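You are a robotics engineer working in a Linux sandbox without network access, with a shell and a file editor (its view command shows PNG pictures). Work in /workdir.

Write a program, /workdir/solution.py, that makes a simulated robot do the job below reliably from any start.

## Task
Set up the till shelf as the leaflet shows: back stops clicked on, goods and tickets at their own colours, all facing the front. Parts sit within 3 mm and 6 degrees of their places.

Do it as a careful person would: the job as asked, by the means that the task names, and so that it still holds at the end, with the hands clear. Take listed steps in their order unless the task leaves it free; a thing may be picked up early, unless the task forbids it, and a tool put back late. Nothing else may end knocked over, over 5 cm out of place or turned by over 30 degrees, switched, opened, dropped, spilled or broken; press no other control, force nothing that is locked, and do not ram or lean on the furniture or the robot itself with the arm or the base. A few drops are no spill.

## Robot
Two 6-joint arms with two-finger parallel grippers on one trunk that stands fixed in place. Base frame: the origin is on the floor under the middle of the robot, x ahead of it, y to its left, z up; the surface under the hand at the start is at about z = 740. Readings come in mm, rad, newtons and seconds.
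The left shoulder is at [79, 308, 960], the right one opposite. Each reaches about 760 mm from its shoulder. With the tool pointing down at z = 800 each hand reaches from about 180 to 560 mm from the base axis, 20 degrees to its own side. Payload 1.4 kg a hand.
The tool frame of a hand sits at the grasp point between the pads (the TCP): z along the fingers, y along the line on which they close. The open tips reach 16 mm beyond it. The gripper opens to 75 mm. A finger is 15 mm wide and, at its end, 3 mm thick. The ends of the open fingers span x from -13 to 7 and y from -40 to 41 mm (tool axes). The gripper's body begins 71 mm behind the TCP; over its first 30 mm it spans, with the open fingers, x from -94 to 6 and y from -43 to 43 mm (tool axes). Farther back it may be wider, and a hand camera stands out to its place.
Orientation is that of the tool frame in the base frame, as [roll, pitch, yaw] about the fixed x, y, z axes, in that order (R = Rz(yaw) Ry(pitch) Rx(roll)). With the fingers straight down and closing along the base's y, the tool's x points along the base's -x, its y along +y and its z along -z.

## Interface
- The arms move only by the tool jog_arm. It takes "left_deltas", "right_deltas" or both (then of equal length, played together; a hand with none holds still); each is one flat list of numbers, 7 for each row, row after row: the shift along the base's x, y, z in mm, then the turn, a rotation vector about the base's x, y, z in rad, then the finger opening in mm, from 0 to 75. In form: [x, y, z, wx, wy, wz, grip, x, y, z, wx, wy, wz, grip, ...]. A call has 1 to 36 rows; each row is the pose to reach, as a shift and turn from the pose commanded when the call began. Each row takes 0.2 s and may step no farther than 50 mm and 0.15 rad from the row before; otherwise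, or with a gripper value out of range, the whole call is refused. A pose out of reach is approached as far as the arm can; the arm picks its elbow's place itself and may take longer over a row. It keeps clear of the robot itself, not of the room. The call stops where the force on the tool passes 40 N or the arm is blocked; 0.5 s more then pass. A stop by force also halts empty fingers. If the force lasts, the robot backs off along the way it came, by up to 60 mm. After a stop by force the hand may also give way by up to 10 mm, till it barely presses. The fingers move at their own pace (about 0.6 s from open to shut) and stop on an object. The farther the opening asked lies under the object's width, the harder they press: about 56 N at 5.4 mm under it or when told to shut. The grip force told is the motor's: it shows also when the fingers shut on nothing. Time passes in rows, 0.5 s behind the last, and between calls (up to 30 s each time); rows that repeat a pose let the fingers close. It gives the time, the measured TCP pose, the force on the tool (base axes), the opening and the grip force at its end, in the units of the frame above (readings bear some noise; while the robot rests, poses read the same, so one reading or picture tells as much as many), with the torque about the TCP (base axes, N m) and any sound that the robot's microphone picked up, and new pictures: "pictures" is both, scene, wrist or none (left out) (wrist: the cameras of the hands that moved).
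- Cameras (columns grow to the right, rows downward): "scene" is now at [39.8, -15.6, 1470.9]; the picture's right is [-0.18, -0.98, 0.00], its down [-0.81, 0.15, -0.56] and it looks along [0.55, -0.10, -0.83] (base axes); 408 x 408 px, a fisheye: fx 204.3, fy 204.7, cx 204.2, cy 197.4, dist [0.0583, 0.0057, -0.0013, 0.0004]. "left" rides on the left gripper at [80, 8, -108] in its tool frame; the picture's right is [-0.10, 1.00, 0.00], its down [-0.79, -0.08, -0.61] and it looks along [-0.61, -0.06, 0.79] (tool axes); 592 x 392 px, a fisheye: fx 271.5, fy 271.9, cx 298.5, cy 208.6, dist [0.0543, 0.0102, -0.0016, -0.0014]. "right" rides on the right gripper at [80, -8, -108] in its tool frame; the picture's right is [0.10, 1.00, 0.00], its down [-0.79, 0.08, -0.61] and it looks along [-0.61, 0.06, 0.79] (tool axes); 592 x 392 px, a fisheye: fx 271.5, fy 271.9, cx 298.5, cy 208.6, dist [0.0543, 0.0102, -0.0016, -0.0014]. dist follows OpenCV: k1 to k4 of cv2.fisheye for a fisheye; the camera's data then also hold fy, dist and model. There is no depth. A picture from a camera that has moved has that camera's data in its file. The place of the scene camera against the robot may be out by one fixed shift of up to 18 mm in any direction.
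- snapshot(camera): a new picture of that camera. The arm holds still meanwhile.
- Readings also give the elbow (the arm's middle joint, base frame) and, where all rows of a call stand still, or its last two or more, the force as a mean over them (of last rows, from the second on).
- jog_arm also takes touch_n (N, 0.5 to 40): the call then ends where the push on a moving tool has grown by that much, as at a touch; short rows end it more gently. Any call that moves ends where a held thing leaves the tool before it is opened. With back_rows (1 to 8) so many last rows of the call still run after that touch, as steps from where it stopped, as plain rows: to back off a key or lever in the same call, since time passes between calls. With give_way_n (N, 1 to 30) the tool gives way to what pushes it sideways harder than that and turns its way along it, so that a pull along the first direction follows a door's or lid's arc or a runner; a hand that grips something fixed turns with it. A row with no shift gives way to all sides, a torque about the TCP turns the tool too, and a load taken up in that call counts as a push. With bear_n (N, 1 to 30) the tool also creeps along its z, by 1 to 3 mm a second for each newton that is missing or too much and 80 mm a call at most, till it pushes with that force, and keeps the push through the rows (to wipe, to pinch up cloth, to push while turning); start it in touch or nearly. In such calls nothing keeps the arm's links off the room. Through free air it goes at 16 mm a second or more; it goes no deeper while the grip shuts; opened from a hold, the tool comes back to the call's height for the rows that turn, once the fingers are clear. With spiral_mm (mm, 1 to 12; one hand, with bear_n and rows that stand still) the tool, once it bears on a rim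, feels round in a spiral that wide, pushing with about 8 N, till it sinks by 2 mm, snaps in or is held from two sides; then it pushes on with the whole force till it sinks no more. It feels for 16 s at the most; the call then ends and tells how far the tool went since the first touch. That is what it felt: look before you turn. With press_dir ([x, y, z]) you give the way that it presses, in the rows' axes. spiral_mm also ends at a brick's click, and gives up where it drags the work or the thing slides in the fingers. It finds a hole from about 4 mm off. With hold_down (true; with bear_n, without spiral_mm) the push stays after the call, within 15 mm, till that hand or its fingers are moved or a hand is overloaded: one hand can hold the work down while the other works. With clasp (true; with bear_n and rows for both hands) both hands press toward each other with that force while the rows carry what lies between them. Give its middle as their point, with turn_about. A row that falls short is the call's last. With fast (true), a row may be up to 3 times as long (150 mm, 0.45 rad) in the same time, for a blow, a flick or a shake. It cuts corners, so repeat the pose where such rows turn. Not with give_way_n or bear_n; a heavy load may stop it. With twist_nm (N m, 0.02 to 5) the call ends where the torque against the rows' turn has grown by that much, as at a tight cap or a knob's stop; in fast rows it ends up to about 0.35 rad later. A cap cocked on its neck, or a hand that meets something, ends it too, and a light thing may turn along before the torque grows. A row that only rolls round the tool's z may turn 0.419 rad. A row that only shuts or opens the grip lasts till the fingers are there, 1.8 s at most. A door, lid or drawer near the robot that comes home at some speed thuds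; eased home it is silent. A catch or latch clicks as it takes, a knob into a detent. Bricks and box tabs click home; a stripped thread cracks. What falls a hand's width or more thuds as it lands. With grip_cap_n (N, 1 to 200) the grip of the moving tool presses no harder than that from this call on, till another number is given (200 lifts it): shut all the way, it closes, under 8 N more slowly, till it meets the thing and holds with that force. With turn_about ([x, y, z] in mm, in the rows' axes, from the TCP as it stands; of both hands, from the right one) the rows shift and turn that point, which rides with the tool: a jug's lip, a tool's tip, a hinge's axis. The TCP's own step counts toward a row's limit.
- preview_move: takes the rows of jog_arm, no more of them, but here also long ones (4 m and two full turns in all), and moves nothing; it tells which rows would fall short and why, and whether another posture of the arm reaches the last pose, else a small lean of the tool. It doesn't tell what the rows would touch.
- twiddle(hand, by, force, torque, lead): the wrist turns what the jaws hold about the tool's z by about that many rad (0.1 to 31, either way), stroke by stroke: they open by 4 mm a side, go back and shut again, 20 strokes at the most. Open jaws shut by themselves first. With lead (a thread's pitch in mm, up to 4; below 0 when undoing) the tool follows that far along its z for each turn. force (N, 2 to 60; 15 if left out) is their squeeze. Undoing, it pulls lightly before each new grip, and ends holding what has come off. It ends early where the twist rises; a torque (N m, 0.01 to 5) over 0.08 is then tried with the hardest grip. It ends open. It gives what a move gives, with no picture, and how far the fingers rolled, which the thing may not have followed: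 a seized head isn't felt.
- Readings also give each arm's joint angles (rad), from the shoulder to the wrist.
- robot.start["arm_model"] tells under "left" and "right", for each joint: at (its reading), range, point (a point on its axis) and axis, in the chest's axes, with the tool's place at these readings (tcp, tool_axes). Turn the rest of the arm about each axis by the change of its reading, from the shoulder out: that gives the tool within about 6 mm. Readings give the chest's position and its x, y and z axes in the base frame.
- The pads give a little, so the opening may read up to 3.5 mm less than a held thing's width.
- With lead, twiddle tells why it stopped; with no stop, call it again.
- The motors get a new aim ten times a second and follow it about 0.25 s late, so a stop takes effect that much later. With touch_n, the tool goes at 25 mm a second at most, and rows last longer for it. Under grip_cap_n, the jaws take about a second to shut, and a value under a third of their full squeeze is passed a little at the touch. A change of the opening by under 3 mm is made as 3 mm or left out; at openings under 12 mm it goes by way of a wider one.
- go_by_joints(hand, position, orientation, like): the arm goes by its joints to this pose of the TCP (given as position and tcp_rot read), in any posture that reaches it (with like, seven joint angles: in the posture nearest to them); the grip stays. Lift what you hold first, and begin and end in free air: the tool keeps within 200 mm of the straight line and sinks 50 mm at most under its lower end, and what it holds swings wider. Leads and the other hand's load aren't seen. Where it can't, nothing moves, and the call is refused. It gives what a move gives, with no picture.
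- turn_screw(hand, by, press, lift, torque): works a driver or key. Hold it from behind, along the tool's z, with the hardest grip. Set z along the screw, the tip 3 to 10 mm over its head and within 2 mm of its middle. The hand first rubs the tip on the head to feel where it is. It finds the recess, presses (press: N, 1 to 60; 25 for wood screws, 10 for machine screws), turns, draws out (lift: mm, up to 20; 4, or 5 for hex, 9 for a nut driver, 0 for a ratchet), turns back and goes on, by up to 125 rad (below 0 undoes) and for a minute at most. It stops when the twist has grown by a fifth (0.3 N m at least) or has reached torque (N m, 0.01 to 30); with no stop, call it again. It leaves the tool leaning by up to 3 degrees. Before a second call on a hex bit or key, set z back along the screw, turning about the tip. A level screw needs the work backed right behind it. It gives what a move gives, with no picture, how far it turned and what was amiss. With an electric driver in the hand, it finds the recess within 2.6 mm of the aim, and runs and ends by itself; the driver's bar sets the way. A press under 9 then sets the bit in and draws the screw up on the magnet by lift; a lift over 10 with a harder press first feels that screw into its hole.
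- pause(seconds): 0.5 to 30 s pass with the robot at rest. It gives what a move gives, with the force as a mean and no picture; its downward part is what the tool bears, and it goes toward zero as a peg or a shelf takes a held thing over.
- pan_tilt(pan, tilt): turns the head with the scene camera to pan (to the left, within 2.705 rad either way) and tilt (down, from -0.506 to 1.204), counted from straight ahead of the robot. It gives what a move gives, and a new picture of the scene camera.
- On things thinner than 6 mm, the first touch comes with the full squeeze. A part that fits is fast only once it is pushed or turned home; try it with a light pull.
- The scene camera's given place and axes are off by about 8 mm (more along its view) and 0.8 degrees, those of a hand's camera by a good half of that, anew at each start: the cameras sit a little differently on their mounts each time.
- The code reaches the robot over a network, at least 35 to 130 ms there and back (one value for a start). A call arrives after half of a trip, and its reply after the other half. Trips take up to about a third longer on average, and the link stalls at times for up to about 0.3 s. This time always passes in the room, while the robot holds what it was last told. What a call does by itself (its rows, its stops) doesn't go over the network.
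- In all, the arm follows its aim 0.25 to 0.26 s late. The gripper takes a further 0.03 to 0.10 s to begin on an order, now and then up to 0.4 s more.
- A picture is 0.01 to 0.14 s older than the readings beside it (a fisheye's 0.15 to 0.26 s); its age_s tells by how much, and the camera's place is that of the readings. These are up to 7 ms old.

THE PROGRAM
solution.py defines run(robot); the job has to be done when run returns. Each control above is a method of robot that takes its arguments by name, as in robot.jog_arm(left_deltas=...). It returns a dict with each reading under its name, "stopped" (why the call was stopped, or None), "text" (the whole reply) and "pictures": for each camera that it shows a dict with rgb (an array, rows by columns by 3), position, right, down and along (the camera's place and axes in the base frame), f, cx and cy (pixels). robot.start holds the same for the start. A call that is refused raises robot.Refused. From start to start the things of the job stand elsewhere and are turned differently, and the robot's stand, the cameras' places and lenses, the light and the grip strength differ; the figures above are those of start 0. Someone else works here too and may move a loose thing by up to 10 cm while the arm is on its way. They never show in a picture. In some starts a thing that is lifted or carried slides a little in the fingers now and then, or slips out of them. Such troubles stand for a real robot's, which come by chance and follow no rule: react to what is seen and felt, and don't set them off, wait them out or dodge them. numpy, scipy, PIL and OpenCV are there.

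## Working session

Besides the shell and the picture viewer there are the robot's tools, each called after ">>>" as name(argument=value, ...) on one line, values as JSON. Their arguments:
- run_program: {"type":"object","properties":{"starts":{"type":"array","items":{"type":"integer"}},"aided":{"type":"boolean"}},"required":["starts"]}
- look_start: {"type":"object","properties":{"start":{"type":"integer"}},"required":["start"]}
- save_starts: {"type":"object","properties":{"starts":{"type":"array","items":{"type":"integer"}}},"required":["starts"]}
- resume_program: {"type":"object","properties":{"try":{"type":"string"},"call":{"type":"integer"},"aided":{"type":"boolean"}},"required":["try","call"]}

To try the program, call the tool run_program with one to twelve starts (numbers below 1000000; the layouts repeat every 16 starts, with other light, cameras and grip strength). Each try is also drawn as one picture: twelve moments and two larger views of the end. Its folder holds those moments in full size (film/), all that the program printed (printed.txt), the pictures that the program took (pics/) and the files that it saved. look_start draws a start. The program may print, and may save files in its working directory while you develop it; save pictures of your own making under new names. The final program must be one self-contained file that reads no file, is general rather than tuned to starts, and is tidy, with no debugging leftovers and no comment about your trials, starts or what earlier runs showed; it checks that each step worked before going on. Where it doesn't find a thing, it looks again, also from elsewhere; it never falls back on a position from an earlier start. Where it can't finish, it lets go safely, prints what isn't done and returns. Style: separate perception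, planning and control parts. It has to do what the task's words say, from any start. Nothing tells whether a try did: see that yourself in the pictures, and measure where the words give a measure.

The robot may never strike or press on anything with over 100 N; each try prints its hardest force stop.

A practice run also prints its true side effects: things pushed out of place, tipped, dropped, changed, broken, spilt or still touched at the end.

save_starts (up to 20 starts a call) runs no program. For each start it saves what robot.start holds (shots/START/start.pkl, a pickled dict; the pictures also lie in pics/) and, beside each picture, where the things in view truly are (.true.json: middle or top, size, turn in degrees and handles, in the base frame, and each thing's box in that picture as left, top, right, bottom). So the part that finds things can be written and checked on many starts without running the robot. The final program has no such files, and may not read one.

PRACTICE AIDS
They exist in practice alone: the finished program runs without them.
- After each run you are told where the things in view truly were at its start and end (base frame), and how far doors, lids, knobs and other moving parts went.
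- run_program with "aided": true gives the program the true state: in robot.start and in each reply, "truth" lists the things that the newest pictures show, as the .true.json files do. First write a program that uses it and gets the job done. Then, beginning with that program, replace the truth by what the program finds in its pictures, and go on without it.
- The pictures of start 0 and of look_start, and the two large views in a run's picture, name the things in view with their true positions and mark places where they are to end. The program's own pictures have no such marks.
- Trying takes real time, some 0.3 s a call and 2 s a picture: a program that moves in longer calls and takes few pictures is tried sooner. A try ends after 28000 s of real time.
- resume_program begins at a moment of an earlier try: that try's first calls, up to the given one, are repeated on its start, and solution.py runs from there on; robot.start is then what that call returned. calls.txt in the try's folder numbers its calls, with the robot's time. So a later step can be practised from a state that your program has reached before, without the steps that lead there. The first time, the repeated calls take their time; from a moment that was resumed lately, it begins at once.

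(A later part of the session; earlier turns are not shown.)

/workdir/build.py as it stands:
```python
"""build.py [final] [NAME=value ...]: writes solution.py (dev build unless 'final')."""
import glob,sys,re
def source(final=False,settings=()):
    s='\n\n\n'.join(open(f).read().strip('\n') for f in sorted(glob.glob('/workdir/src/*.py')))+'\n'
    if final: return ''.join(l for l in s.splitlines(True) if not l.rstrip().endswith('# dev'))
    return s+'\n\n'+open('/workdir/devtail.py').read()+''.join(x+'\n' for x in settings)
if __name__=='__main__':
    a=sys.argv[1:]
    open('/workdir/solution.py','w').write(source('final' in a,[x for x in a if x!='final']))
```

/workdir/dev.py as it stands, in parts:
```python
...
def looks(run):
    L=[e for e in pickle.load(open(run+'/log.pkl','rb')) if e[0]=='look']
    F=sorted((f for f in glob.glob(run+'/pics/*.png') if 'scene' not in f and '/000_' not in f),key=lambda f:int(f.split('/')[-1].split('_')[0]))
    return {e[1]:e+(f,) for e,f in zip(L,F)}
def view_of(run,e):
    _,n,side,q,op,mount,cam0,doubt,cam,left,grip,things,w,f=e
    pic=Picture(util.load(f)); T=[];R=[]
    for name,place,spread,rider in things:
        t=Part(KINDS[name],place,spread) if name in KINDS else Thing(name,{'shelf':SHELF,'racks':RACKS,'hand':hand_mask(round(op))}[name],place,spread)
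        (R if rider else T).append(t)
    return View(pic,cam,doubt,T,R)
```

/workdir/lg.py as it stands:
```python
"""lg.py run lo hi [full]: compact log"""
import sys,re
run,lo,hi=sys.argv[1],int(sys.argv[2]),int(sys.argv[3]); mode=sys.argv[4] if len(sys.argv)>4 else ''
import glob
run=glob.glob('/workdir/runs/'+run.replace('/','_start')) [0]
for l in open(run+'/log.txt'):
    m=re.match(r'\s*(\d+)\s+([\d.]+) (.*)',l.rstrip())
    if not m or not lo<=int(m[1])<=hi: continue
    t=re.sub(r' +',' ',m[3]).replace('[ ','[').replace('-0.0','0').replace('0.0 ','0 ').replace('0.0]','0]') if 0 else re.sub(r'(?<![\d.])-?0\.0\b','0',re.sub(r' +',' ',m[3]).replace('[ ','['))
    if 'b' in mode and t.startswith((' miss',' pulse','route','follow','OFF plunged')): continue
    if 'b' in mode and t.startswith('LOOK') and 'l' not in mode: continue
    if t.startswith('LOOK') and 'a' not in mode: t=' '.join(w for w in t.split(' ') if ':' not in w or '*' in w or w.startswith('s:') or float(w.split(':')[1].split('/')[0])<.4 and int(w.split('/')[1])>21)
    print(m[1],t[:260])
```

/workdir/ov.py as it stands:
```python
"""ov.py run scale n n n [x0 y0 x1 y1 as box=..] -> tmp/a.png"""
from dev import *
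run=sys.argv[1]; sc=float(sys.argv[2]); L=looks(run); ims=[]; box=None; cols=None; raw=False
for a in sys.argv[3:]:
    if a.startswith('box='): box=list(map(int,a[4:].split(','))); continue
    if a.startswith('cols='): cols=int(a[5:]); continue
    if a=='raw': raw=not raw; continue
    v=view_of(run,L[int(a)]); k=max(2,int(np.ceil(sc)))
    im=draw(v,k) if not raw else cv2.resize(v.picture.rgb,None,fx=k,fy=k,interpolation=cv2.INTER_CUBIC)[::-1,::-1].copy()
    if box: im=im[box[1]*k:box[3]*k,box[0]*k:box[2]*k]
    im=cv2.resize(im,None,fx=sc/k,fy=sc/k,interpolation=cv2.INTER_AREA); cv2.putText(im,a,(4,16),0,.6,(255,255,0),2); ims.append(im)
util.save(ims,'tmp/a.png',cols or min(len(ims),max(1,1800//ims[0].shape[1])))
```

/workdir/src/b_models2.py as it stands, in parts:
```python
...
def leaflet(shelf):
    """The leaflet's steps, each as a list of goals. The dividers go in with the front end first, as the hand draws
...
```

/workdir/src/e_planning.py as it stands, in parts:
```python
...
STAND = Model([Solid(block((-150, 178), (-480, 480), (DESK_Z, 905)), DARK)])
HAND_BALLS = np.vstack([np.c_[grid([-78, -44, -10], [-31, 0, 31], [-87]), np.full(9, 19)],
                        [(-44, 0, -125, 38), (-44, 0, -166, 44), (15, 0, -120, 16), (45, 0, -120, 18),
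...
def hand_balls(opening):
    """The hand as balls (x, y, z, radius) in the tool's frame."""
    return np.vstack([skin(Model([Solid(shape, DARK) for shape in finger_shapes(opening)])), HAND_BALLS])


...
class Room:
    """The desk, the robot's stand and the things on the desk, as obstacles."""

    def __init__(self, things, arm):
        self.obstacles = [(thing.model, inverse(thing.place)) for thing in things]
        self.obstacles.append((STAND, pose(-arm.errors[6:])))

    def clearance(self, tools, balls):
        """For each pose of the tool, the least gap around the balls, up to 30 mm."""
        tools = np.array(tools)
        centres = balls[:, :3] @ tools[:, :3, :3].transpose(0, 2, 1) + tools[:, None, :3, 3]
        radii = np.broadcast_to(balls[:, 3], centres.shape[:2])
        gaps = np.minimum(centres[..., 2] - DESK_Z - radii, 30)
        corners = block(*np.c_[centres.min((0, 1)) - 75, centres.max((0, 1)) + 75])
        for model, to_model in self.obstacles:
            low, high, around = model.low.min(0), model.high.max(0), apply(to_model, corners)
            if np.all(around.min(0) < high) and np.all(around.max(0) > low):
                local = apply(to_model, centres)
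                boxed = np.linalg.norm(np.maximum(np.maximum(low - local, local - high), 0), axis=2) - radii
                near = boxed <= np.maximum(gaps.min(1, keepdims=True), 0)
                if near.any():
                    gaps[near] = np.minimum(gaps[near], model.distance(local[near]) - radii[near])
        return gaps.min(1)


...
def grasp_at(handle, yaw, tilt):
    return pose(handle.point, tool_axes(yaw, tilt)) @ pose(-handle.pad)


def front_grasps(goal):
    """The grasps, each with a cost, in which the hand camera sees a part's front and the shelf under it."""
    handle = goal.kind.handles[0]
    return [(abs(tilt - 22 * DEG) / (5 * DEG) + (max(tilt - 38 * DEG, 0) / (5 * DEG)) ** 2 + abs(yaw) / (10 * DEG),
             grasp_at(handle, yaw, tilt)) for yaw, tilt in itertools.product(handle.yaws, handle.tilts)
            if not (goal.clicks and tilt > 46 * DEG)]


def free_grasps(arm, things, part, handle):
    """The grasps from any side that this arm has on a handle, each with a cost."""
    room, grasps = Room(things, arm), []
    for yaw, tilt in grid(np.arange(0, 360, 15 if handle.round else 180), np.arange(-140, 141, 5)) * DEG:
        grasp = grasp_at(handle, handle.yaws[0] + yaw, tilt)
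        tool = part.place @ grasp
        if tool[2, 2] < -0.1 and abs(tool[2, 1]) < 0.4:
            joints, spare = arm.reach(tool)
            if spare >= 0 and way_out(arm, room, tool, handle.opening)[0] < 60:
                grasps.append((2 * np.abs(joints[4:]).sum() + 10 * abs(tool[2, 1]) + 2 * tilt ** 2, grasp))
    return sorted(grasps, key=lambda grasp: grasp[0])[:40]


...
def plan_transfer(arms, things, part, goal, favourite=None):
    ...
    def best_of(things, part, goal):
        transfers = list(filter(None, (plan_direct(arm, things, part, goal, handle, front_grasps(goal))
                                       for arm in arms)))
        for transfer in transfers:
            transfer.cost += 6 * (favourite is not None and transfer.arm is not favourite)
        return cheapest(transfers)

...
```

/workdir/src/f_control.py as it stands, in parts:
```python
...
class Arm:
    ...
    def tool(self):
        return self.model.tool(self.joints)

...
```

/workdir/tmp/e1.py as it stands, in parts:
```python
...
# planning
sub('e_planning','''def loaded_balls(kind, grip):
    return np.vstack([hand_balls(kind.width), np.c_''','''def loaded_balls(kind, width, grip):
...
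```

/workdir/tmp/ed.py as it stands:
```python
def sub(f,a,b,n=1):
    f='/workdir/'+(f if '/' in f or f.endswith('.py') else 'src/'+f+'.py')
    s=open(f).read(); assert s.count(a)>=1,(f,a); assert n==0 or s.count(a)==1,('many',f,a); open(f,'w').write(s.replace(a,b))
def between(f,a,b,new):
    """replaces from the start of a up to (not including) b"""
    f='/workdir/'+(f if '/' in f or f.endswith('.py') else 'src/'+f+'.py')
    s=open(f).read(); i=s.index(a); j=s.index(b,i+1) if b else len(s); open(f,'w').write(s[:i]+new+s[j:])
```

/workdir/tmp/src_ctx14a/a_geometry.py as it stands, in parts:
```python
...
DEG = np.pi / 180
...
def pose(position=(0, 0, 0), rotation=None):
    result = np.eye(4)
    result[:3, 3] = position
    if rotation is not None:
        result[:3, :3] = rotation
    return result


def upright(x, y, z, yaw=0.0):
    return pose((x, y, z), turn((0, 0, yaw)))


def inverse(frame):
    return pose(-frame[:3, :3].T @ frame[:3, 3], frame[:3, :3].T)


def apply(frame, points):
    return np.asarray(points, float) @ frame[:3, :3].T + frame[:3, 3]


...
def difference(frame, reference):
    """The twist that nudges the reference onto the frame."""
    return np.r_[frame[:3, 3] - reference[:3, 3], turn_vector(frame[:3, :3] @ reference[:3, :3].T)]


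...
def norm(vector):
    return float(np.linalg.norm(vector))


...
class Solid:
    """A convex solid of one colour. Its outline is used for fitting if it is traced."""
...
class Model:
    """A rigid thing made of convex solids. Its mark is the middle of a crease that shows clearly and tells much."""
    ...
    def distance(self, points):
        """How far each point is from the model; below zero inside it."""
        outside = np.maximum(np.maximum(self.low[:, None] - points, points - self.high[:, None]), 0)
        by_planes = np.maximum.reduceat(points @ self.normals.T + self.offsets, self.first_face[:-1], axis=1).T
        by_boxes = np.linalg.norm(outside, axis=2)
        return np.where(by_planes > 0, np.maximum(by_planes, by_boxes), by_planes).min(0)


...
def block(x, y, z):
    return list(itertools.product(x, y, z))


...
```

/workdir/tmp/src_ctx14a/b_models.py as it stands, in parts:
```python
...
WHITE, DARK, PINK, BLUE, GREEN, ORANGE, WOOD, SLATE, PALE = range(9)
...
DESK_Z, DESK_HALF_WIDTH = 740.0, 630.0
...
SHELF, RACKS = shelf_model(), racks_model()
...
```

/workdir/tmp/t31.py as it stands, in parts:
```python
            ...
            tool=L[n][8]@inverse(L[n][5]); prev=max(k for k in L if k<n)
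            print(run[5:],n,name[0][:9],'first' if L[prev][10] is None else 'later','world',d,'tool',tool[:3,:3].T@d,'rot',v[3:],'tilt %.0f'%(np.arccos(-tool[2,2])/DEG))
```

```bash
cd /workdir; cat > tmp/t35.py <<'E'
import sys; A=sys.argv[1:]; sys.argv=['x']; sys.path.insert(0,'/workdir')
from dev import *
run='runs/'+A[0].replace('/','_start'); L=looks(run)
last=None
for n in sorted(L):
    if n<int(A[1]): continue
    T=L[n][11]; sh=[t for t in T if t[0]=='shelf']
    if not sh: continue
    S=sh[0][1]; G={g.name:g for g in sum(leaflet(S),[])}
    out=[]
    for name in A[2:]:
        g=G[name]; c=[t for t in T if t[0]==g.kind.name and not t[3]]
        if not c: continue
        t=min(c,key=lambda t:norm(t[1][:3,3]-g.place[:3,3])); d=difference(inverse(g.place)@t[1],pose())
        out.append('%s %s'%(d[:3],d[3:]/DEG))
    print(n,L[n][2][0],' | '.join(out))
E
python tmp/t35.py 035/133 300 'front blue box' 'rear blue box' 'left divider' | awk 'NR%3==1'; python lg.py 035/133 238 316 b | grep -v "locate" | cut -c1-120
```

```text
303 l [37.9  0.3  0.1] [-0.0 -0.0 -0.2] | [0.6 0.3 0.1] [-0.0 -0.0 -0.2] | [-0.2  0.2  0.0] [2.8 0.0 0.0]
314 l [38.3  0.8  0.1] [-0.0 -0.0 -1.2] | [1.0 0.8 0.1] [-0.0 -0.0 -1.2] | [-0.2  0.2  0.0] [2.8 0.0 0.0]
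321 l [-0.0  0.7  0.0] [0.0 0.0 0.2] | [-1.6  0.2  0.0] [-0.0 -0.0  1.3] | [-0.2  0.2  0.0] [2.8 0.0 0.0]
330 l [-0.4  1.2  0.0] [ 0.0 -0.0  1.1] | [-1.3  0.0  0.0] [ 0.0 -0.0  1.1] | [-0.2  0.2  0.0] [2.8 0.0 0.0]
342 l [-0.4  1.3  0.0] [ 0.0 -0.0  1.2] | [-2.3 -0.4 -0.0] [-0.0 -0.0  1.2] | [-0.2  0.2  0.0] [2.8 0.0 0.0]
350 l [-0.4  1.3  0.0] [ 0.0 -0.0  1.3] | [-2.3 -0.4 -0.0] [-0.0 -0.0  1.6] | [-0.2  0.2  0.0] [2.8 0.0 0.0]
357 l [-0.5  1.2  0.0] [ 0.0 -0.0  1.1] | [-1.9  0.1  0.0] [ 0.0 -0.0  0.4] | [-0.2  0.2  0.0] [2.8 0.0 0.0]
365 l [-0.5  0.8  0.0] [-0.0 -0.0  0.4] | [-2.1 -0.6  0.0] [-0.0 -0.0  0.8] | [-0.0 -0.1  0.0] [-0.0  0.0  0.0]
374 l [-0.4  1.0  0.0] [-0.0 -0.0  0.4] | [-1.9 -0.3  0.0] [-0.0 -0.0  0.5] | [-0.1 -0.1  0.0] [-0.2 -0.0  0.0]
381 l [-0.5 -1.3  0.0] [-0.0 -0.0 -0.2] | [-1.6 -1.3  0.0] [-0.0 -0.0 -0.3] | [-0.0  0.2  0.0] [3.5 0.0 0.0]
387 l [-0.5 -1.4  0.0] [-0.0 -0.0 -0.4] | [-3.1 -0.9 -0.0] [ 0.0 -0.0  0.4] | [0.0 0.3 0.0] [3.6 0.0 0.0]
408 l [-0.4 -1.5  0.0] [-0.0 -0.0 -0.4] | [-2.8 -1.0 -0.0] [ 0.0 -0.0  0.1] | [0.1 0.3 0.0] [ 3.7  0.1 -0.0]
419 l [-0.4 -1.5  0.0] [-0.0 -0.0 -0.5] | [-2.7 -1.0 -0.0] [ 0.0 -0.0 -0.0] | [0.1 0.3 0.0] [ 3.6  0.1 -0.0]
426 l [-1.3 -0.5  0.0] [ 0.0 -0.0 -0.4] | [-1.3 -1.5  0.0] [ 0.0  0.0 -0.3] | [-0.2  0.3  0.0] [ 3.7  0.1 -0.1]
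440 l [-1.3  0.9  0.0] [0.0 0.0 0.4] | [-1.3 -1.5  0.0] [ 0.0  0.0 -0.3] | [-0.2  0.3  0.0] [ 3.7  0.1 -0.1]
447 l [-0.8 -1.2  0.1] [ 0.0  0.0 -0.1] | [-1.2 -0.8 -0.0] [-0.0  0.0  0.4] | [-0.2  0.3  0.0] [ 3.7  0.1 -0.1]
460 l [-0.1  0.9  0.1] [-0.0  0.0  0.6] | [-1.2 -0.8 -0.0] [-0.0  0.0  0.4] | [-0.2  0.3  0.0] [ 3.7  0.1 -0.1]
466 l [-1.0  0.9  0.0] [-0.0  0.0  0.6] | [-1.2 -0.8 -0.0] [-0.0  0.0  0.4] | [-0.2  0.3  0.0] [ 3.7  0.1 -0.1]
473 l [ 0.8 -2.3  0.0] [0.0 0.0 0.2] | [-1.2 -0.8 -0.0] [-0.0  0.0  0.4] | [-0.2  0.3  0.0] [ 3.7  0.1 -0.1]
484 l [-1.0  0.9  0.0] [-0.0  0.0  0.5] | [-1.2 -0.8 -0.0] [-0.0  0.0  0.4] | [-0.2  0.3  0.0] [ 3.7  0.1 -0.1]
491 l [ 1.5 -2.2  0.1] [0.0 0.0 0.0] | [-1.2 -0.8 -0.0] [-0.0  0.0  0.4] | [-0.2  0.3  0.0] [ 3.7  0.1 -0.1]
499 l [ 1.1 -2.3  0.0] [0.0 0.0 1.3] | [-1.2 -0.8 -0.0] [-0.0  0.0  0.4] | [-0.2  0.3  0.0] [ 3.7  0.1 -0.1]
507 l [ 1.1 -2.3  0.0] [0.0 0.0 0.3] | [-1.2 -0.8 -0.0] [-0.0  0.0  0.4] | [-0.2  0.3  0.0] [ 3.7  0.1 -0.1]
514 l [ 2.2 -1.8  0.0] [0.0 0.0 2.0] | [-1.2 -0.8 -0.0] [-0.0  0.0  0.4] | [-0.2  0.3  0.0] [ 3.7  0.1 -0.1]
527 l [-2.0 -0.1 -0.0] [ 0.0 -0.0  0.9] | [-1.2 -0.3 -0.0] [ 0.0 -0.0  0.6] | [-0.2  0.3  0.0] [ 3.7  0.1 -0.1]
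534 l [ 0.8 -2.0  0.1] [ 0.0  0.0 -0.0] | [-1.2 -0.3 -0.0] [ 0.0 -0.0  0.6] | [-0.2  0.3  0.0] [ 3.7  0.1 -0.1]
544 l [-1.7 -0.6  0.0] [-0.0  0.0  1.3] | [-1.2 -0.3 -0.0] [ 0.0 -0.0  0.6] | [0.0 0.3 0.0] [4.2 0.1 0.0]
551 l [-2.1 -0.2 -0.0] [ 0.0 -0.0  0.8] | [-1.2 -0.3 -0.0] [ 0.0 -0.0  0.6] | [0.0 0.3 0.0] [4.2 0.1 0.0]
558 l [ 0.9 -2.1  0.1] [-0.0  0.0 -0.1] | [-1.2 -0.3 -0.0] [ 0.0 -0.0  0.6] | [-0.1  0.3  0.0] [4.0 0.1 0.0]
564 l [-2.1 -0.2 -0.0] [ 0.0 -0.0  0.8] | [-1.5 -2.6  0.0] [ 0.0 -0.0 -0.5] | [-0.1  0.3  0.0] [5.6 0.1 0.1]
576 l [-2.1 -0.2 -0.0] [ 0.0 -0.0  0.8] | [-1.2 -0.3 -0.0] [ 0.0 -0.0  0.6] | [-0.1  0.3  0.0] [5.6 0.1 0.1]
584 l [ 0.6 -2.0  0.1] [0.0 0.0 0.1] | [-1.2 -1.3  0.0] [ 0.0 -0.0  0.9] | [0.0 0.4 0.0] [ 4.2  0.1 -0.0]
592 l [-1.9 -0.3 -0.0] [ 0.0 -0.0  1.7] | [-1.2 -1.3  0.0] [ 0.0 -0.0  0.9] | [0.0 0.4 0.0] [ 4.2  0.1 -0.0]
598 l [-2.0 -0.1 -0.0] [ 0.0 -0.0  0.9] | [-1.2 -1.3  0.0] [ 0.0 -0.0  0.9] | [ 0.0 -0.0 -0.0] [-0.0 -0.0 -0.0]
605 l [ 2.1 -1.7  0.0] [ 0.0 -0.0  1.8] | [-1.3 -1.6  0.0] [ 0.0 -0.0  0.6] | [-0.0  0.3  0.0] [4.4 0.1 0.0]
238 OFF left rear pink bottle [1.5 0.8 0] [0 0 0.1]
238 PLAN blue box [654.0 228.0 740.0] yaw 23 -> front blue box [436.0 306.0] yaw -1 left tilt 45 yaw 0 cost 12.7
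240 PLAN blue box [655.0 228.0 740.0] yaw 23 -> front blue box [436.0 306.0] yaw -1 left tilt 45 yaw 0 cost 12.7
244 grip 0 -> 49.0 N 18.0 None
247 mouth [-5.0 -1.0 55.0] ['', '']
249 OFF lined front blue box [-5.9 -0.8 58.3] [-0.1 0.5 0.2]
251 OFF seen front blue box [-12.2 -1.1 43.3] [-0.2 2.9 0.1]
280 OFF lined front blue box [1.8 0.1 18.0] [-0.2 0.6 0.1]
282 OFF seen front blue box [-0.5 0 3.4] [-0.3 2.0 0.1]
310 OFF lined front blue box [0.1 0.4 3.8] [-0.5 2.0 0.3]
312 OFF seen front blue box [-0.2 0.5 1.2] [-0.5 2.3 0.4]
314 OFF seated front blue box [-0.3 0.7 1.2] [-0.5 2.3 0.4]
315 grip 62.0 -> 61.7 N 0.1 None
```

```bash
cd /workdir; python lg.py 035/133 447 473 | grep -v "miss\|locate" | cut -c1-150; python tmp/t35.py 035/133 440 'front blue box' 'rear blue box' | head -20; python ov.py runs/035_start133 1.0 cols=3 444 447 449 451 468 471
```

```text
447 LOOK l tool [-0.2 0 -0.2] [0 -0.1 -0.1] s:0.82/306 bt*:0.99/89 col 0.92
447 OFF left blue ticket [-0.4 0.3 0] [-0.1 4.9 -0.1]
447 SETBACK the blue ticket has not stayed in its place
448 follow l 5 rows, short [-3 0 3 15 -3 -5] [1 -1 -1 1 0 1] mm [-4.3 -1.7 -3.1] open 66.1
448 PLAN blue ticket [399.0 307.0 748.0] yaw -1 -> blue ticket [400.0 307.0] yaw -1 left tilt 38 yaw 0 cost 36.7
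448 route left [[368, 308, 844]]
449 follow l 5 rows, short [-2 -6 3 2 -5 4] [-1 1 1 -1 1 -1] mm [-0.7 -1.1 0.7] open 57.1
450 LOOK l tool [0.4 0.3 -0.1] [0 -0.1 0.1] s:0.81/279 bt*:0.83/102 col 0.92
450 PLAN blue ticket [399.0 307.0 748.0] yaw -1 -> blue ticket [400.0 307.0] yaw -1 left tilt 38 yaw 0 cost 37.9
451 follow l 5 rows, short [-3 7 7 -16 1 1] [-1 1 -1 -1 -1 1] mm [-0.5 -0.8 -2.3] open 57.1
452 LOOK l tool [-0.3 0.1 0.1] [0 0.1 0.1] s:0.92/323 bt*:0.93/136 col 0.93
453  pulse [0 5 0 0 -6 1] -> [2 -1 0 1 -2 0]
454  pulse [-4 9 0 -4 0 0] -> [-1 1 1 -1 2 -1]
455  pulse [0 0 0 0 -6 2] -> [0 -1 -1 1 -2 0]
456  pulse [0 6 0 0 -5 2] -> [1 0 0 1 0 1]
457 grip 0 -> 47.2 N 33.8 None
458 follow l 3 rows, short [1 5 1 8 -1 0] [0 -1 -1 1 0 0] mm [-3.0 0.3 -2.6] open 47.2
458 route left [[379, 307, 816]]
459 follow l 4 rows, short [-6 2 3 -3 2 1] [-1 -1 1 -1 1 0] mm [-1.0 -1.5 -1.1] open 47.2
460 LOOK l tool [0 -0.6 -0.4] [0 0 -0.1] grip [-0.4 0 0.3] [0 1.4 0.1] s:0.94/308 bt*:0.96/146 col 0.94
461 follow l 3 rows, short [-1 0 3 -2 0 2] [-1 1 0 -1 0 0] mm [-0.7 -0.4 -0.5] open 47.2
462 LOOK l tool [-0.3 0.6 -0.1] [0 0.1 0.2] grip [0.4 0 0] [0 -0.9 -0.1] s:0.93/327 bt*:0.92/148 col 0.93
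463  pulse [0 0 0 3 -5 0] -> [3 0 -1 6 -9 0]
464 LOOK l tool [0.2 -0.6 0.1] [0 0 -0.1] grip [0.4 0 0.1] [0 -1.2 0.1] s:0.92/326 bt*:0.90/147 col 0.93
464 OFF lined blue ticket [2.8 -0.2 16.9] [-0.5 -3.0 0]
465  pulse [0 40 0 0 0 0] -> [0 47 -2 -20 0 -1]
465 OFF plunged blue ticket [-0.5 -0.6 5.2] [-0.5 -1.6 0]
466 LOOK l tool [0.5 0.3 0.5] [0 -0.1 0] grip [-0.2 0 -0.1] [0.1 0.9 0] s:0.89/313 bt*:0.95/119 col 0.91
466 OFF seen blue ticket [-0.2 -0.3 5.6] [-0.4 -0.8 0]
467 follow l 2 rows, short [-3 -1 -1 6 4 0] [-1 1 1 -1 1 0] mm [-0.8 -0.2 -0.3] open 47.2
468 LOOK l tool [-0.3 0.3 -0.3] [-0.1 0.1 0.1] grip [0.3 0 0] [-0.1 -0.3 0] s:0.86/311 bt*:0.93/112 col 0.91
468 OFF seated blue ticket [0.9 0.3 0] [-0.3 -1.7 0.2]
469 grip 66.0 -> 66.1 N 0.1 None
470 follow l 6 rows, short [-2 5 3 5 1 1] [0 -1 -1 1 0 0] mm [-2.7 -0.5 -2.9] open 66.1
471 LOOK l tool [-0.1 -0.4 -0.4] [0 0.1 -0.2] s:0.84/297 bt*:0.88/88 col 0.89
471 OFF left blue ticket [0.5 0.4 0] [0 -6.0 0]
471 SETBACK the blue ticket has not stayed in its place
471 PLAN blue ticket [400.0 307.0 748.0] yaw -1 -> blue ticket [400.0 307.0] yaw -1 left tilt 38 yaw 0 cost 26.0
471 route left [[375, 307, 845]]
472 follow l 4 rows, short [-1 4 0 -4 1 2] [0 -1 1 -1 0 0] mm [0.4 -0.1 -0.6] open 57.1
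473 LOOK l tool [-0.3 0 0.1] [0 0 0] s:0.86/287 bt*:0.88/89 col 0.88
473 PLAN blue ticket [400.0 307.0 748.0] yaw -1 -> blue ticket [400.0 307.0] yaw -1 left tilt 38 yaw 0 cost 26.0
440 l [-1.3  0.9  0.0] [0.0 0.0 0.4] | [-1.3 -1.5  0.0] [ 0.0  0.0 -0.3]
442 l [-1.3  0.9  0.0] [0.0 0.0 0.4] | [-1.3 -1.5  0.0] [ 0.0  0.0 -0.3]
444 l [-1.3  0.9  0.0] [0.0 0.0 0.4] | [-1.3 -1.5  0.0] [ 0.0  0.0 -0.3]
447 l [-0.8 -1.2  0.1] [ 0.0  0.0 -0.1] | [-1.2 -0.8 -0.0] [-0.0  0.0  0.4]
450 l [-1.2 -1.1  0.0] [0.0 0.0 0.4] | [-1.2 -0.8 -0.0] [-0.0  0.0  0.4]
452 l [-1.2 -1.1  0.0] [0.0 0.0 0.4] | [-1.2 -0.8 -0.0] [-0.0  0.0  0.4]
460 l [-0.1  0.9  0.1] [-0.0  0.0  0.6] | [-1.2 -0.8 -0.0] [-0.0  0.0  0.4]
462 l [-1.0  0.9  0.0] [-0.0  0.0  0.5] | [-1.2 -0.8 -0.0] [-0.0  0.0  0.4]
464 l [-1.0  0.9  0.0] [-0.0  0.0  0.6] | [-1.2 -0.8 -0.0] [-0.0  0.0  0.4]
466 l [-1.0  0.9  0.0] [-0.0  0.0  0.6] | [-1.2 -0.8 -0.0] [-0.0  0.0  0.4]
468 l [-1.0  0.9  0.0] [-0.0  0.0  0.6] | [-1.2 -0.8 -0.0] [-0.0  0.0  0.4]
471 l [ 1.2 -2.2  0.1] [0.0 0.0 0.1] | [-1.2 -0.8 -0.0] [-0.0  0.0  0.4]
473 l [ 0.8 -2.3  0.0] [0.0 0.0 0.2] | [-1.2 -0.8 -0.0] [-0.0  0.0  0.4]
475 l [ 0.8 -2.3  0.0] [0.0 0.0 0.2] | [-1.2 -0.8 -0.0] [-0.0  0.0  0.4]
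481 l [0.1 0.7 0.1] [-0.0  0.0  0.8] | [-1.2 -0.8 -0.0] [-0.0  0.0  0.4]
484 l [-1.0  0.9  0.0] [-0.0  0.0  0.5] | [-1.2 -0.8 -0.0] [-0.0  0.0  0.4]
486 l [-1.0  0.9  0.0] [-0.0  0.0  0.5] | [-1.2 -0.8 -0.0] [-0.0  0.0  0.4]
488 l [-1.0  0.9  0.0] [-0.0  0.0  0.5] | [-1.2 -0.8 -0.0] [-0.0  0.0  0.4]
491 l [ 1.5 -2.2  0.1] [0.0 0.0 0.0] | [-1.2 -0.8 -0.0] [-0.0  0.0  0.4]
493 l [ 1.5 -2.2  0.1] [0.0 0.0 0.0] | [-1.2 -0.8 -0.0] [-0.0  0.0  0.4]Traceback (most recent call last):
  File "/workdir/ov.py", line 8, in <module>
    v=view_of(run,L[int(a)]); k=max(2,int(np.ceil(sc)))
                  ~^^^^^^^^
KeyError: 449
```

View /workdir/tmp/a.png

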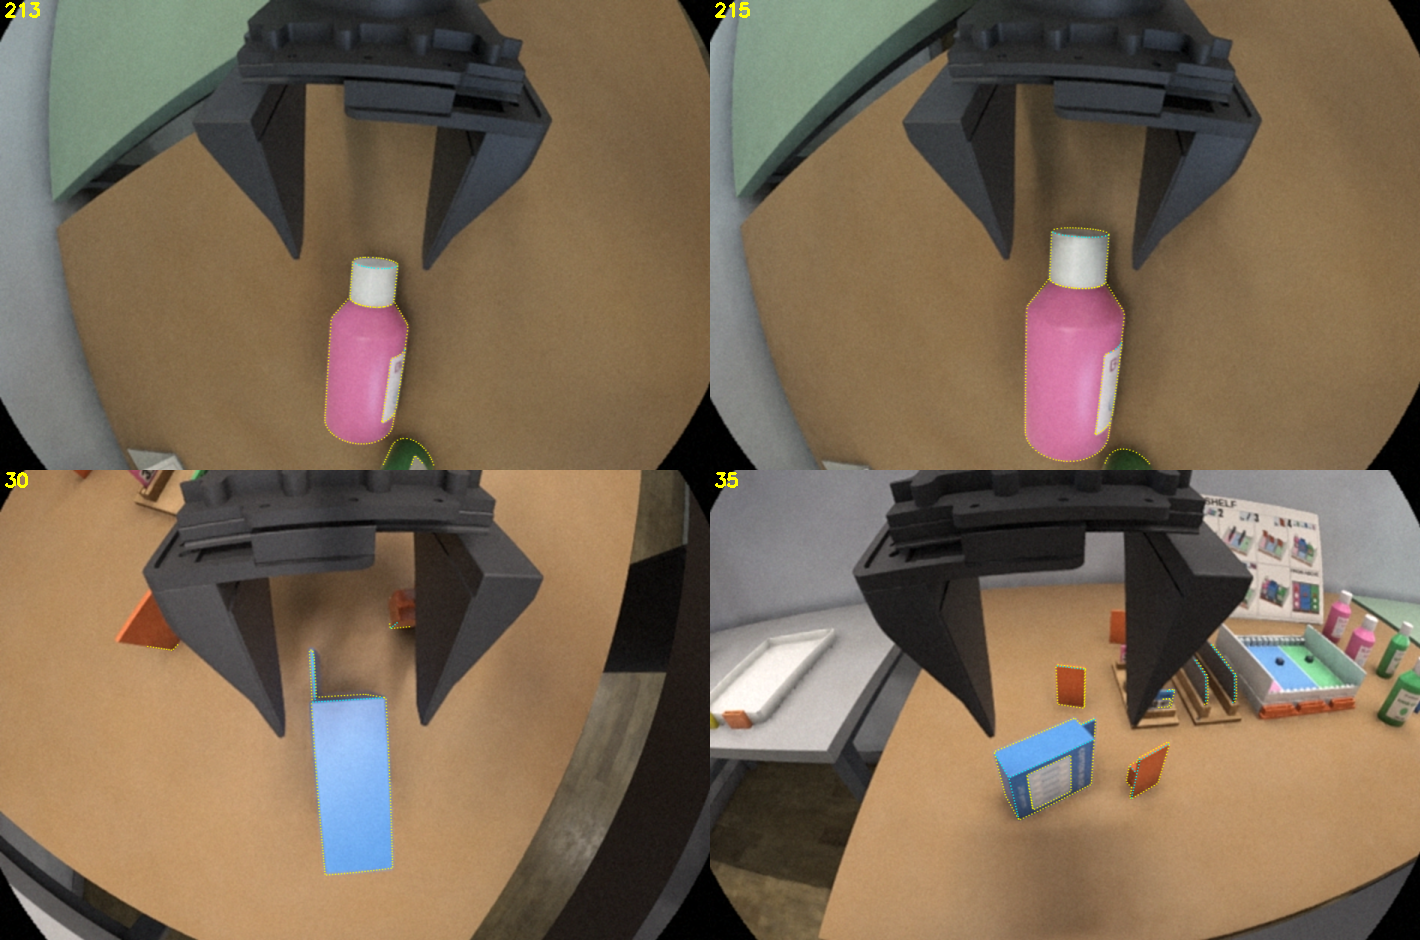

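```bash
cd /workdir; python ov.py runs/035_start133 1.0 cols=3 444 447 452 460 468 471; cat > tmp/t36.py <<'E'
import sys; A=sys.argv[1:]; sys.argv=['x']; sys.path.insert(0,'/workdir')
from dev import *
run='runs/'+A[0].replace('/','_start'); L=looks(run)
for n in sorted(L):
    if not int(A[1])<=n<=int(A[2]): continue
    v=view_of(run,L[n]); tool=L[n][8]@inverse(L[n][5]); B=hand_balls(round(L[n][4])); out=[]
    for t in v.things:
        if t in v.riders: continue
        d=t.model.distance(apply(inverse(t.place)@tool,B[:,:3]))-B[:,3]
        if d.min()<12: out.append('%s %.1f %s'%(t.name,d.min(),B[d.argmin()].round()))
    print(n,'tilt %.0f'%(np.arccos(-tool[2,2])/DEG),out)
E
python tmp/t36.py 035/133 438 475
```

```text
440 tilt 38 ['shelf 9.3 [ 1.0 26.0 16.0  0.0]', 'divider 11.7 [-13.0  28.0   5.0   0.0]']
442 tilt 37 ['shelf 2.6 [-5.0 26.0 16.0  0.0]', 'divider 11.0 [-17.0  29.0  -0.0   0.0]']
444 tilt 38 ['shelf 2.1 [ -5.0 -26.0  16.0   0.0]', 'divider 10.9 [-17.0  29.0  -0.0   0.0]']
447 tilt 39 []
450 tilt 33 []
452 tilt 32 ['shelf 0.9 [ -5.0 -31.0  16.0   0.0]', 'divider 8.2 [-17.0 -34.0  -0.0   0.0]', 'divider 5.6 [-17.0  34.0  -0.0   0.0]', 'blue ticket 3.6 [  1.0 -28.0  16.0   0.0]', 'blue box 9.3 [-50.0  28.0 -48.0   0.0]']
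460 tilt 38 []
462 tilt 40 ['shelf 11.5 [  1.0 -26.0  16.0   0.0]', 'divider 11.2 [-9.0 27.0 11.0  0.0]']
464 tilt 39 ['shelf 11.5 [ 1.0 26.0 16.0  0.0]']
466 tilt 38 ['shelf 4.5 [-5.0 26.0 16.0  0.0]']
468 tilt 38 ['shelf 3.5 [ -5.0 -26.0  16.0   0.0]', 'divider 11.8 [-17.0  29.0  -0.0   0.0]']
471 tilt 39 []
473 tilt 44 []
475 tilt 44 ['shelf 7.4 [ -5.0 -31.0  16.0   0.0]', 'blue ticket 4.3 [-13.0 -28.0   5.0   0.0]']
```

View /workdir/tmp/a.png

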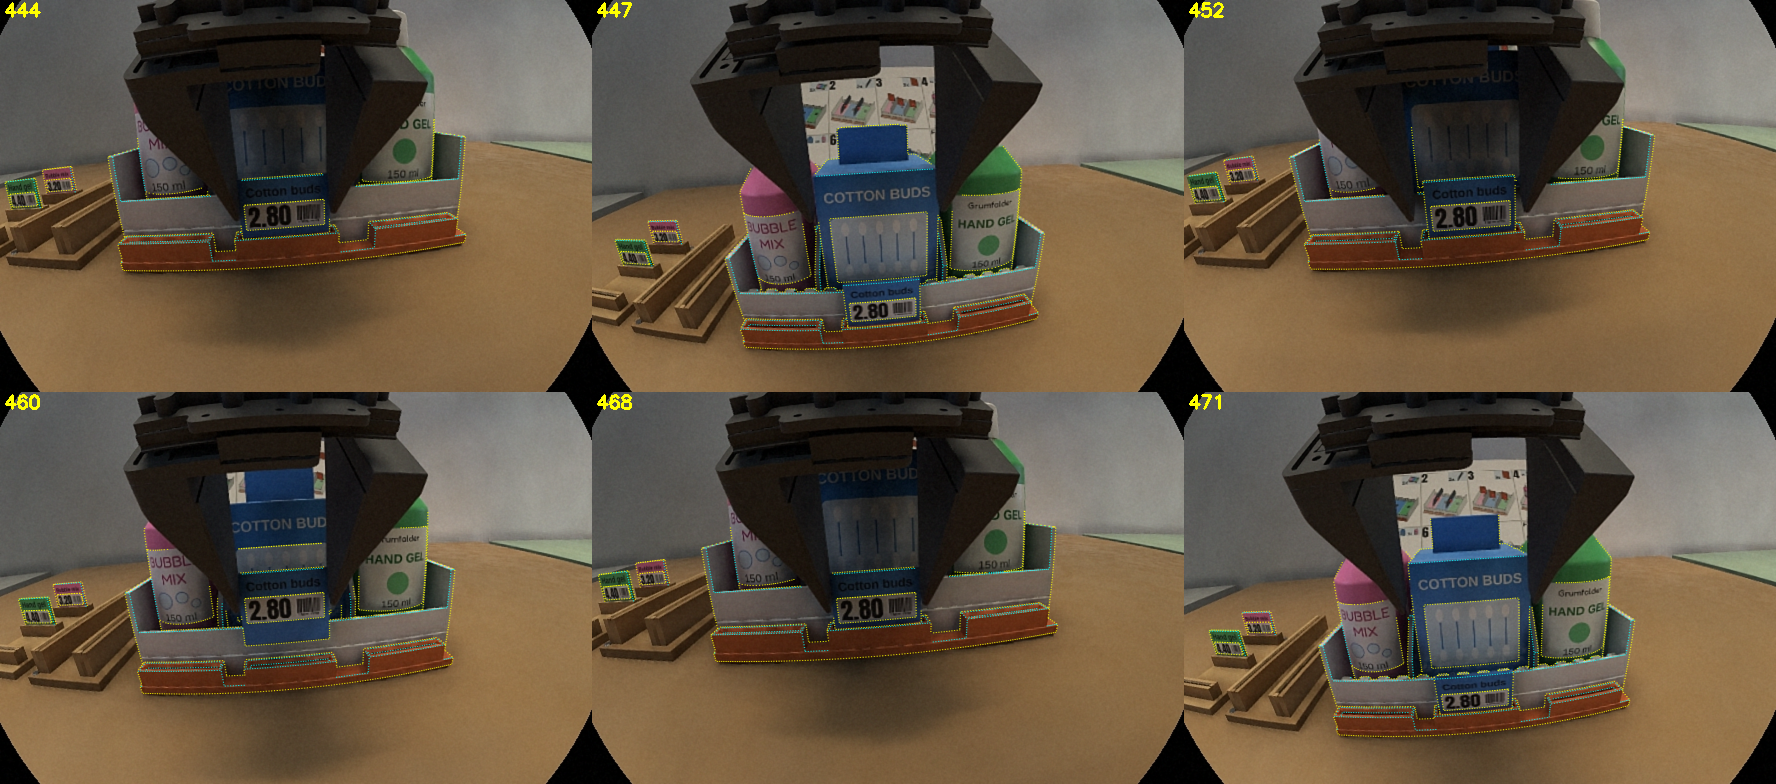

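```bash
cd /workdir; cat > tmp/e2.py <<'E'
import sys; sys.path.insert(0,'/workdir/tmp')
from ed import *
between('e_planning','def front_grasps(goal):','def free_grasps(','''def front_grasps(part, goal):
    """The grasps, each with a cost, in which the hand camera sees a part's front and the shelf under it.
    On a part that leans back, the hand stands no steeper than on one that is upright."""
    handle = part.kind.handles[0]
    least, most = handle.tilts[0] + part.place[0, 2] - 2 * DEG, 46 * DEG if goal.clicks else np.inf
    return [(abs(tilt - 22 * DEG) / (5 * DEG) + (max(tilt - 38 * DEG, 0) / (5 * DEG)) ** 2 + abs(yaw) / (10 * DEG),
             grasp_at(handle, yaw, tilt)) for yaw, tilt in itertools.product(handle.yaws, handle.tilts)
            if least < tilt < most]


''')
sub('e_planning','handle, front_grasps(goal))','handle, front_grasps(part, goal))')
sub('e_planning','''HAND_BALLS = ''','''NEIGHBOURS = [Model([Solid(block((-350, 350), (side * (DESK_HALF_WIDTH - 15), side * 900), (0, 50)), DARK)])
              for side in (-1, 1)]
HAND_BALLS = ''')
sub('e_planning','''"""The desk, the robot's stand and the things on the desk, as obstacles."""''','''"""The desk, the furniture to both its sides, the robot's stand and the things on the desk, as obstacles."""''')
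sub('e_planning','''        self.obstacles.append((STAND,''','''        self.obstacles += [(model, inverse(thing.place)) for thing in things if thing.model is SHELF
                           for model in NEIGHBOURS]
        self.obstacles.append((STAND,''')
E
python tmp/e2.py && python build.py && awk 'length>120 && !/# dev$/ {print FILENAME": "FNR}' src/*.py; head -30 tmp/t14.py; timeout 200 python tmp/t20.py 0 8
```

```text
import sys; sys.path.insert(0,'/workdir')
from dev import *
LAY=pickle.load(open('tmp/layouts.pkl','rb'))
SH={s:(534,-50) for s in range(16)}; SH.update({s:(534,-100) for s in (1,4,14)}); SH.update({s:(484,300) for s in (5,6,10,15)})
KN={'hand gel bottle':GOODS_KINDS[GREEN],'bubble mix bottle':GOODS_KINDS[PINK],'cotton bud box':GOODS_KINDS[BLUE],'back stop':STOP_KIND,'shelf divider':DIVIDER_KIND,**{COLOUR_NAMES[c]+' price ticket':k for c,k in TICKET_KINDS.items()}}
for s in (map(int,sys.argv[1:]) if sys.argv[1:] else range(16)):
    t0=time.time(); sh=upright(SH[s][0]+6,SH[s][1],740); steps=leaflet(sh); goals=sum(steps,[])
    parts=[Part(KN[t['name']],upright(*t['centre'][:2],t['foot_top_z'][0],(t['yaw']+90)*DEG),None) for t in LAY[s] if t['name'] in KN]
    things=[Thing('shelf',SHELF,sh),Thing('racks',RACKS,sh)]+parts
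    arms=[ArmModel(x,nominal_mount(x)[0]) for x in SIGN]; fav=None; out=[]; q={a:PARKED[a.side] for a in arms}
    for g in goals:
        while g.part is None:
            kinds=[o.kind for st in steps if g in st for o in st]; sp=[p for p in parts if p.kind in kinds and p not in [o.part for o in goals]]; mine=[p for p in sp if p.kind is g.kind]
            tr=plan_transfer(arms,things,mine[0] if len(mine)==1 else choose_part(arms,things,sp,[g]+[o for o in goals if o.kind in kinds and not o.part and o is not g])[1],g,fav)
            if tr is None: out.append('NONE:'+g.name); break
            a=tr.arm; z=tr.grasp[:3,2]; txt='%s%s%.0f/%.0f'%('>' if tr.goal is not g else '',a.side[0].upper(),np.arccos(-z[2])/DEG,tr.cost)
            if fav and fav is not a:
                if plan_route(fav,Room(things,fav),q[fav],PARKED[fav.side],hand_balls(60)) is None: txt+='!park'
                q[fav]=PARKED[fav.side]
            fav=a
            if plan_route(a,Room(things,a),q[a],a.reach(tr.standoff)[0],hand_balls(g.kind.opening)) is None: txt+='!go'
            rest=[t for t in things if t is not tr.part]
            if plan_route(a,Room(rest,a),a.reach(shifted(tr.part.place@tr.grasp,LIFT*UP))[0],a.reach(tr.goal.at(tr.goal.hover)@tr.grasp)[0],loaded_balls(g.kind,inverse(tr.grasp))) is None: txt+='!carry'
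            if not can_place(a,Room(rest,a),tr.goal,inverse(tr.grasp)): txt+='!can'
            tr.part.place=tr.goal.place; tr.goal.part=tr.part
            q[a]=a.reach(way_out(a,Room(things,a),tr.goal.place@tr.grasp,g.kind.release)[1])[0]; out.append(txt)
    print(s,' '.join(out),'%.0fs'%(time.time()-t0),flush=True)
0 blue  [ 414 -342] h129 [R0 t15>75 c23 [350   0] y-68] OK 1s
1 green [ 535 -331] h162 [R0 t35>35 c27 [ 371 -219] lie] [L0 t50>40 c18 [350 -40] y45] OK 5s
2 pink  [ 554 -247] h172 [R0 t19>19 c32 [ 371 -297] lie] [R0 t45>45 c9 [ 350 -240] y0] OK 6s
3 blue  [ 739 -218] h71 NONE [(0, 0), (0, 0), (0, 0), (0, 0)] 0s
4 green [ 567 -364] h-69 [R0 t15>15 c50 [ 411 -421] lie] [R0 t21>75 c49 [350  40] y-45] OK 5s
5 pink  [619 -21] h111 NONE [(0, 0), (0, 5), (0, 0), (0, 0)] 1s
6 blue  [ 355 -347] h-1 [R0 t0>0 c30 [ 410 -385] lie] [R0 t45>45 c14 [ 390 -480] y68] OK 2s
7 green [448  28] h143 [R0 t18>80 c25 [430   0] y0] OK 2s
```

```bash
cd /workdir && ls && wc -l src/*.py && cat build.py && ls runs | tail -20
```

```text
build.py
bundle.py
dev.py
devtail.py
exp1.py
exp10.py
exp11.py
exp12.py
exp13.py
exp14.py
exp15.py
exp16.py
exp17.py
exp2.py
exp3.py
exp4.py
exp5.py
exp6.py
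exp7.py
exp8.py
exp9.py
explore_head.py
kin.py
kin0.py
lg.py
log.txt
models0.py
mont.py
ov.py
parts0.py
pics
runs
shots
show_truth.py
solution.py
src
start0
tmp
util.py
   179 src/a_geometry.py
    95 src/b_models.py
   175 src/b_models2.py
   176 src/c_vision.py
   280 src/c_vision2.py
   240 src/c_vision3.py
   104 src/d_kinematics.py
   311 src/e_planning.py
   272 src/f_control.py
   459 src/g_job.py
  2291 total
"""build.py [final] [NAME=value ...]: writes solution.py (dev build unless 'final')."""
import glob,sys,re
def source(final=False,settings=()):
    s='\n\n\n'.join(open(f).read().strip('\n') for f in sorted(glob.glob('/workdir/src/*.py')))+'\n'
    if final: return ''.join(l for l in s.splitlines(True) if not l.rstrip().endswith('# dev'))
    return s+'\n\n'+open('/workdir/devtail.py').read()+''.join(x+'\n' for x in settings)
if __name__=='__main__':
    a=sys.argv[1:]
    open('/workdir/solution.py','w').write(source('final' in a,[x for x in a if x!='final']))
034_start122
034_start15
034_start4
034_start6
034_start7
035_start129
035_start130
035_start131
035_start132
035_start133
035_start134
035_start138
035_start139
035_start140
035_start143
036_start0
036_start1
036_start129
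036_start3
036_start6
```

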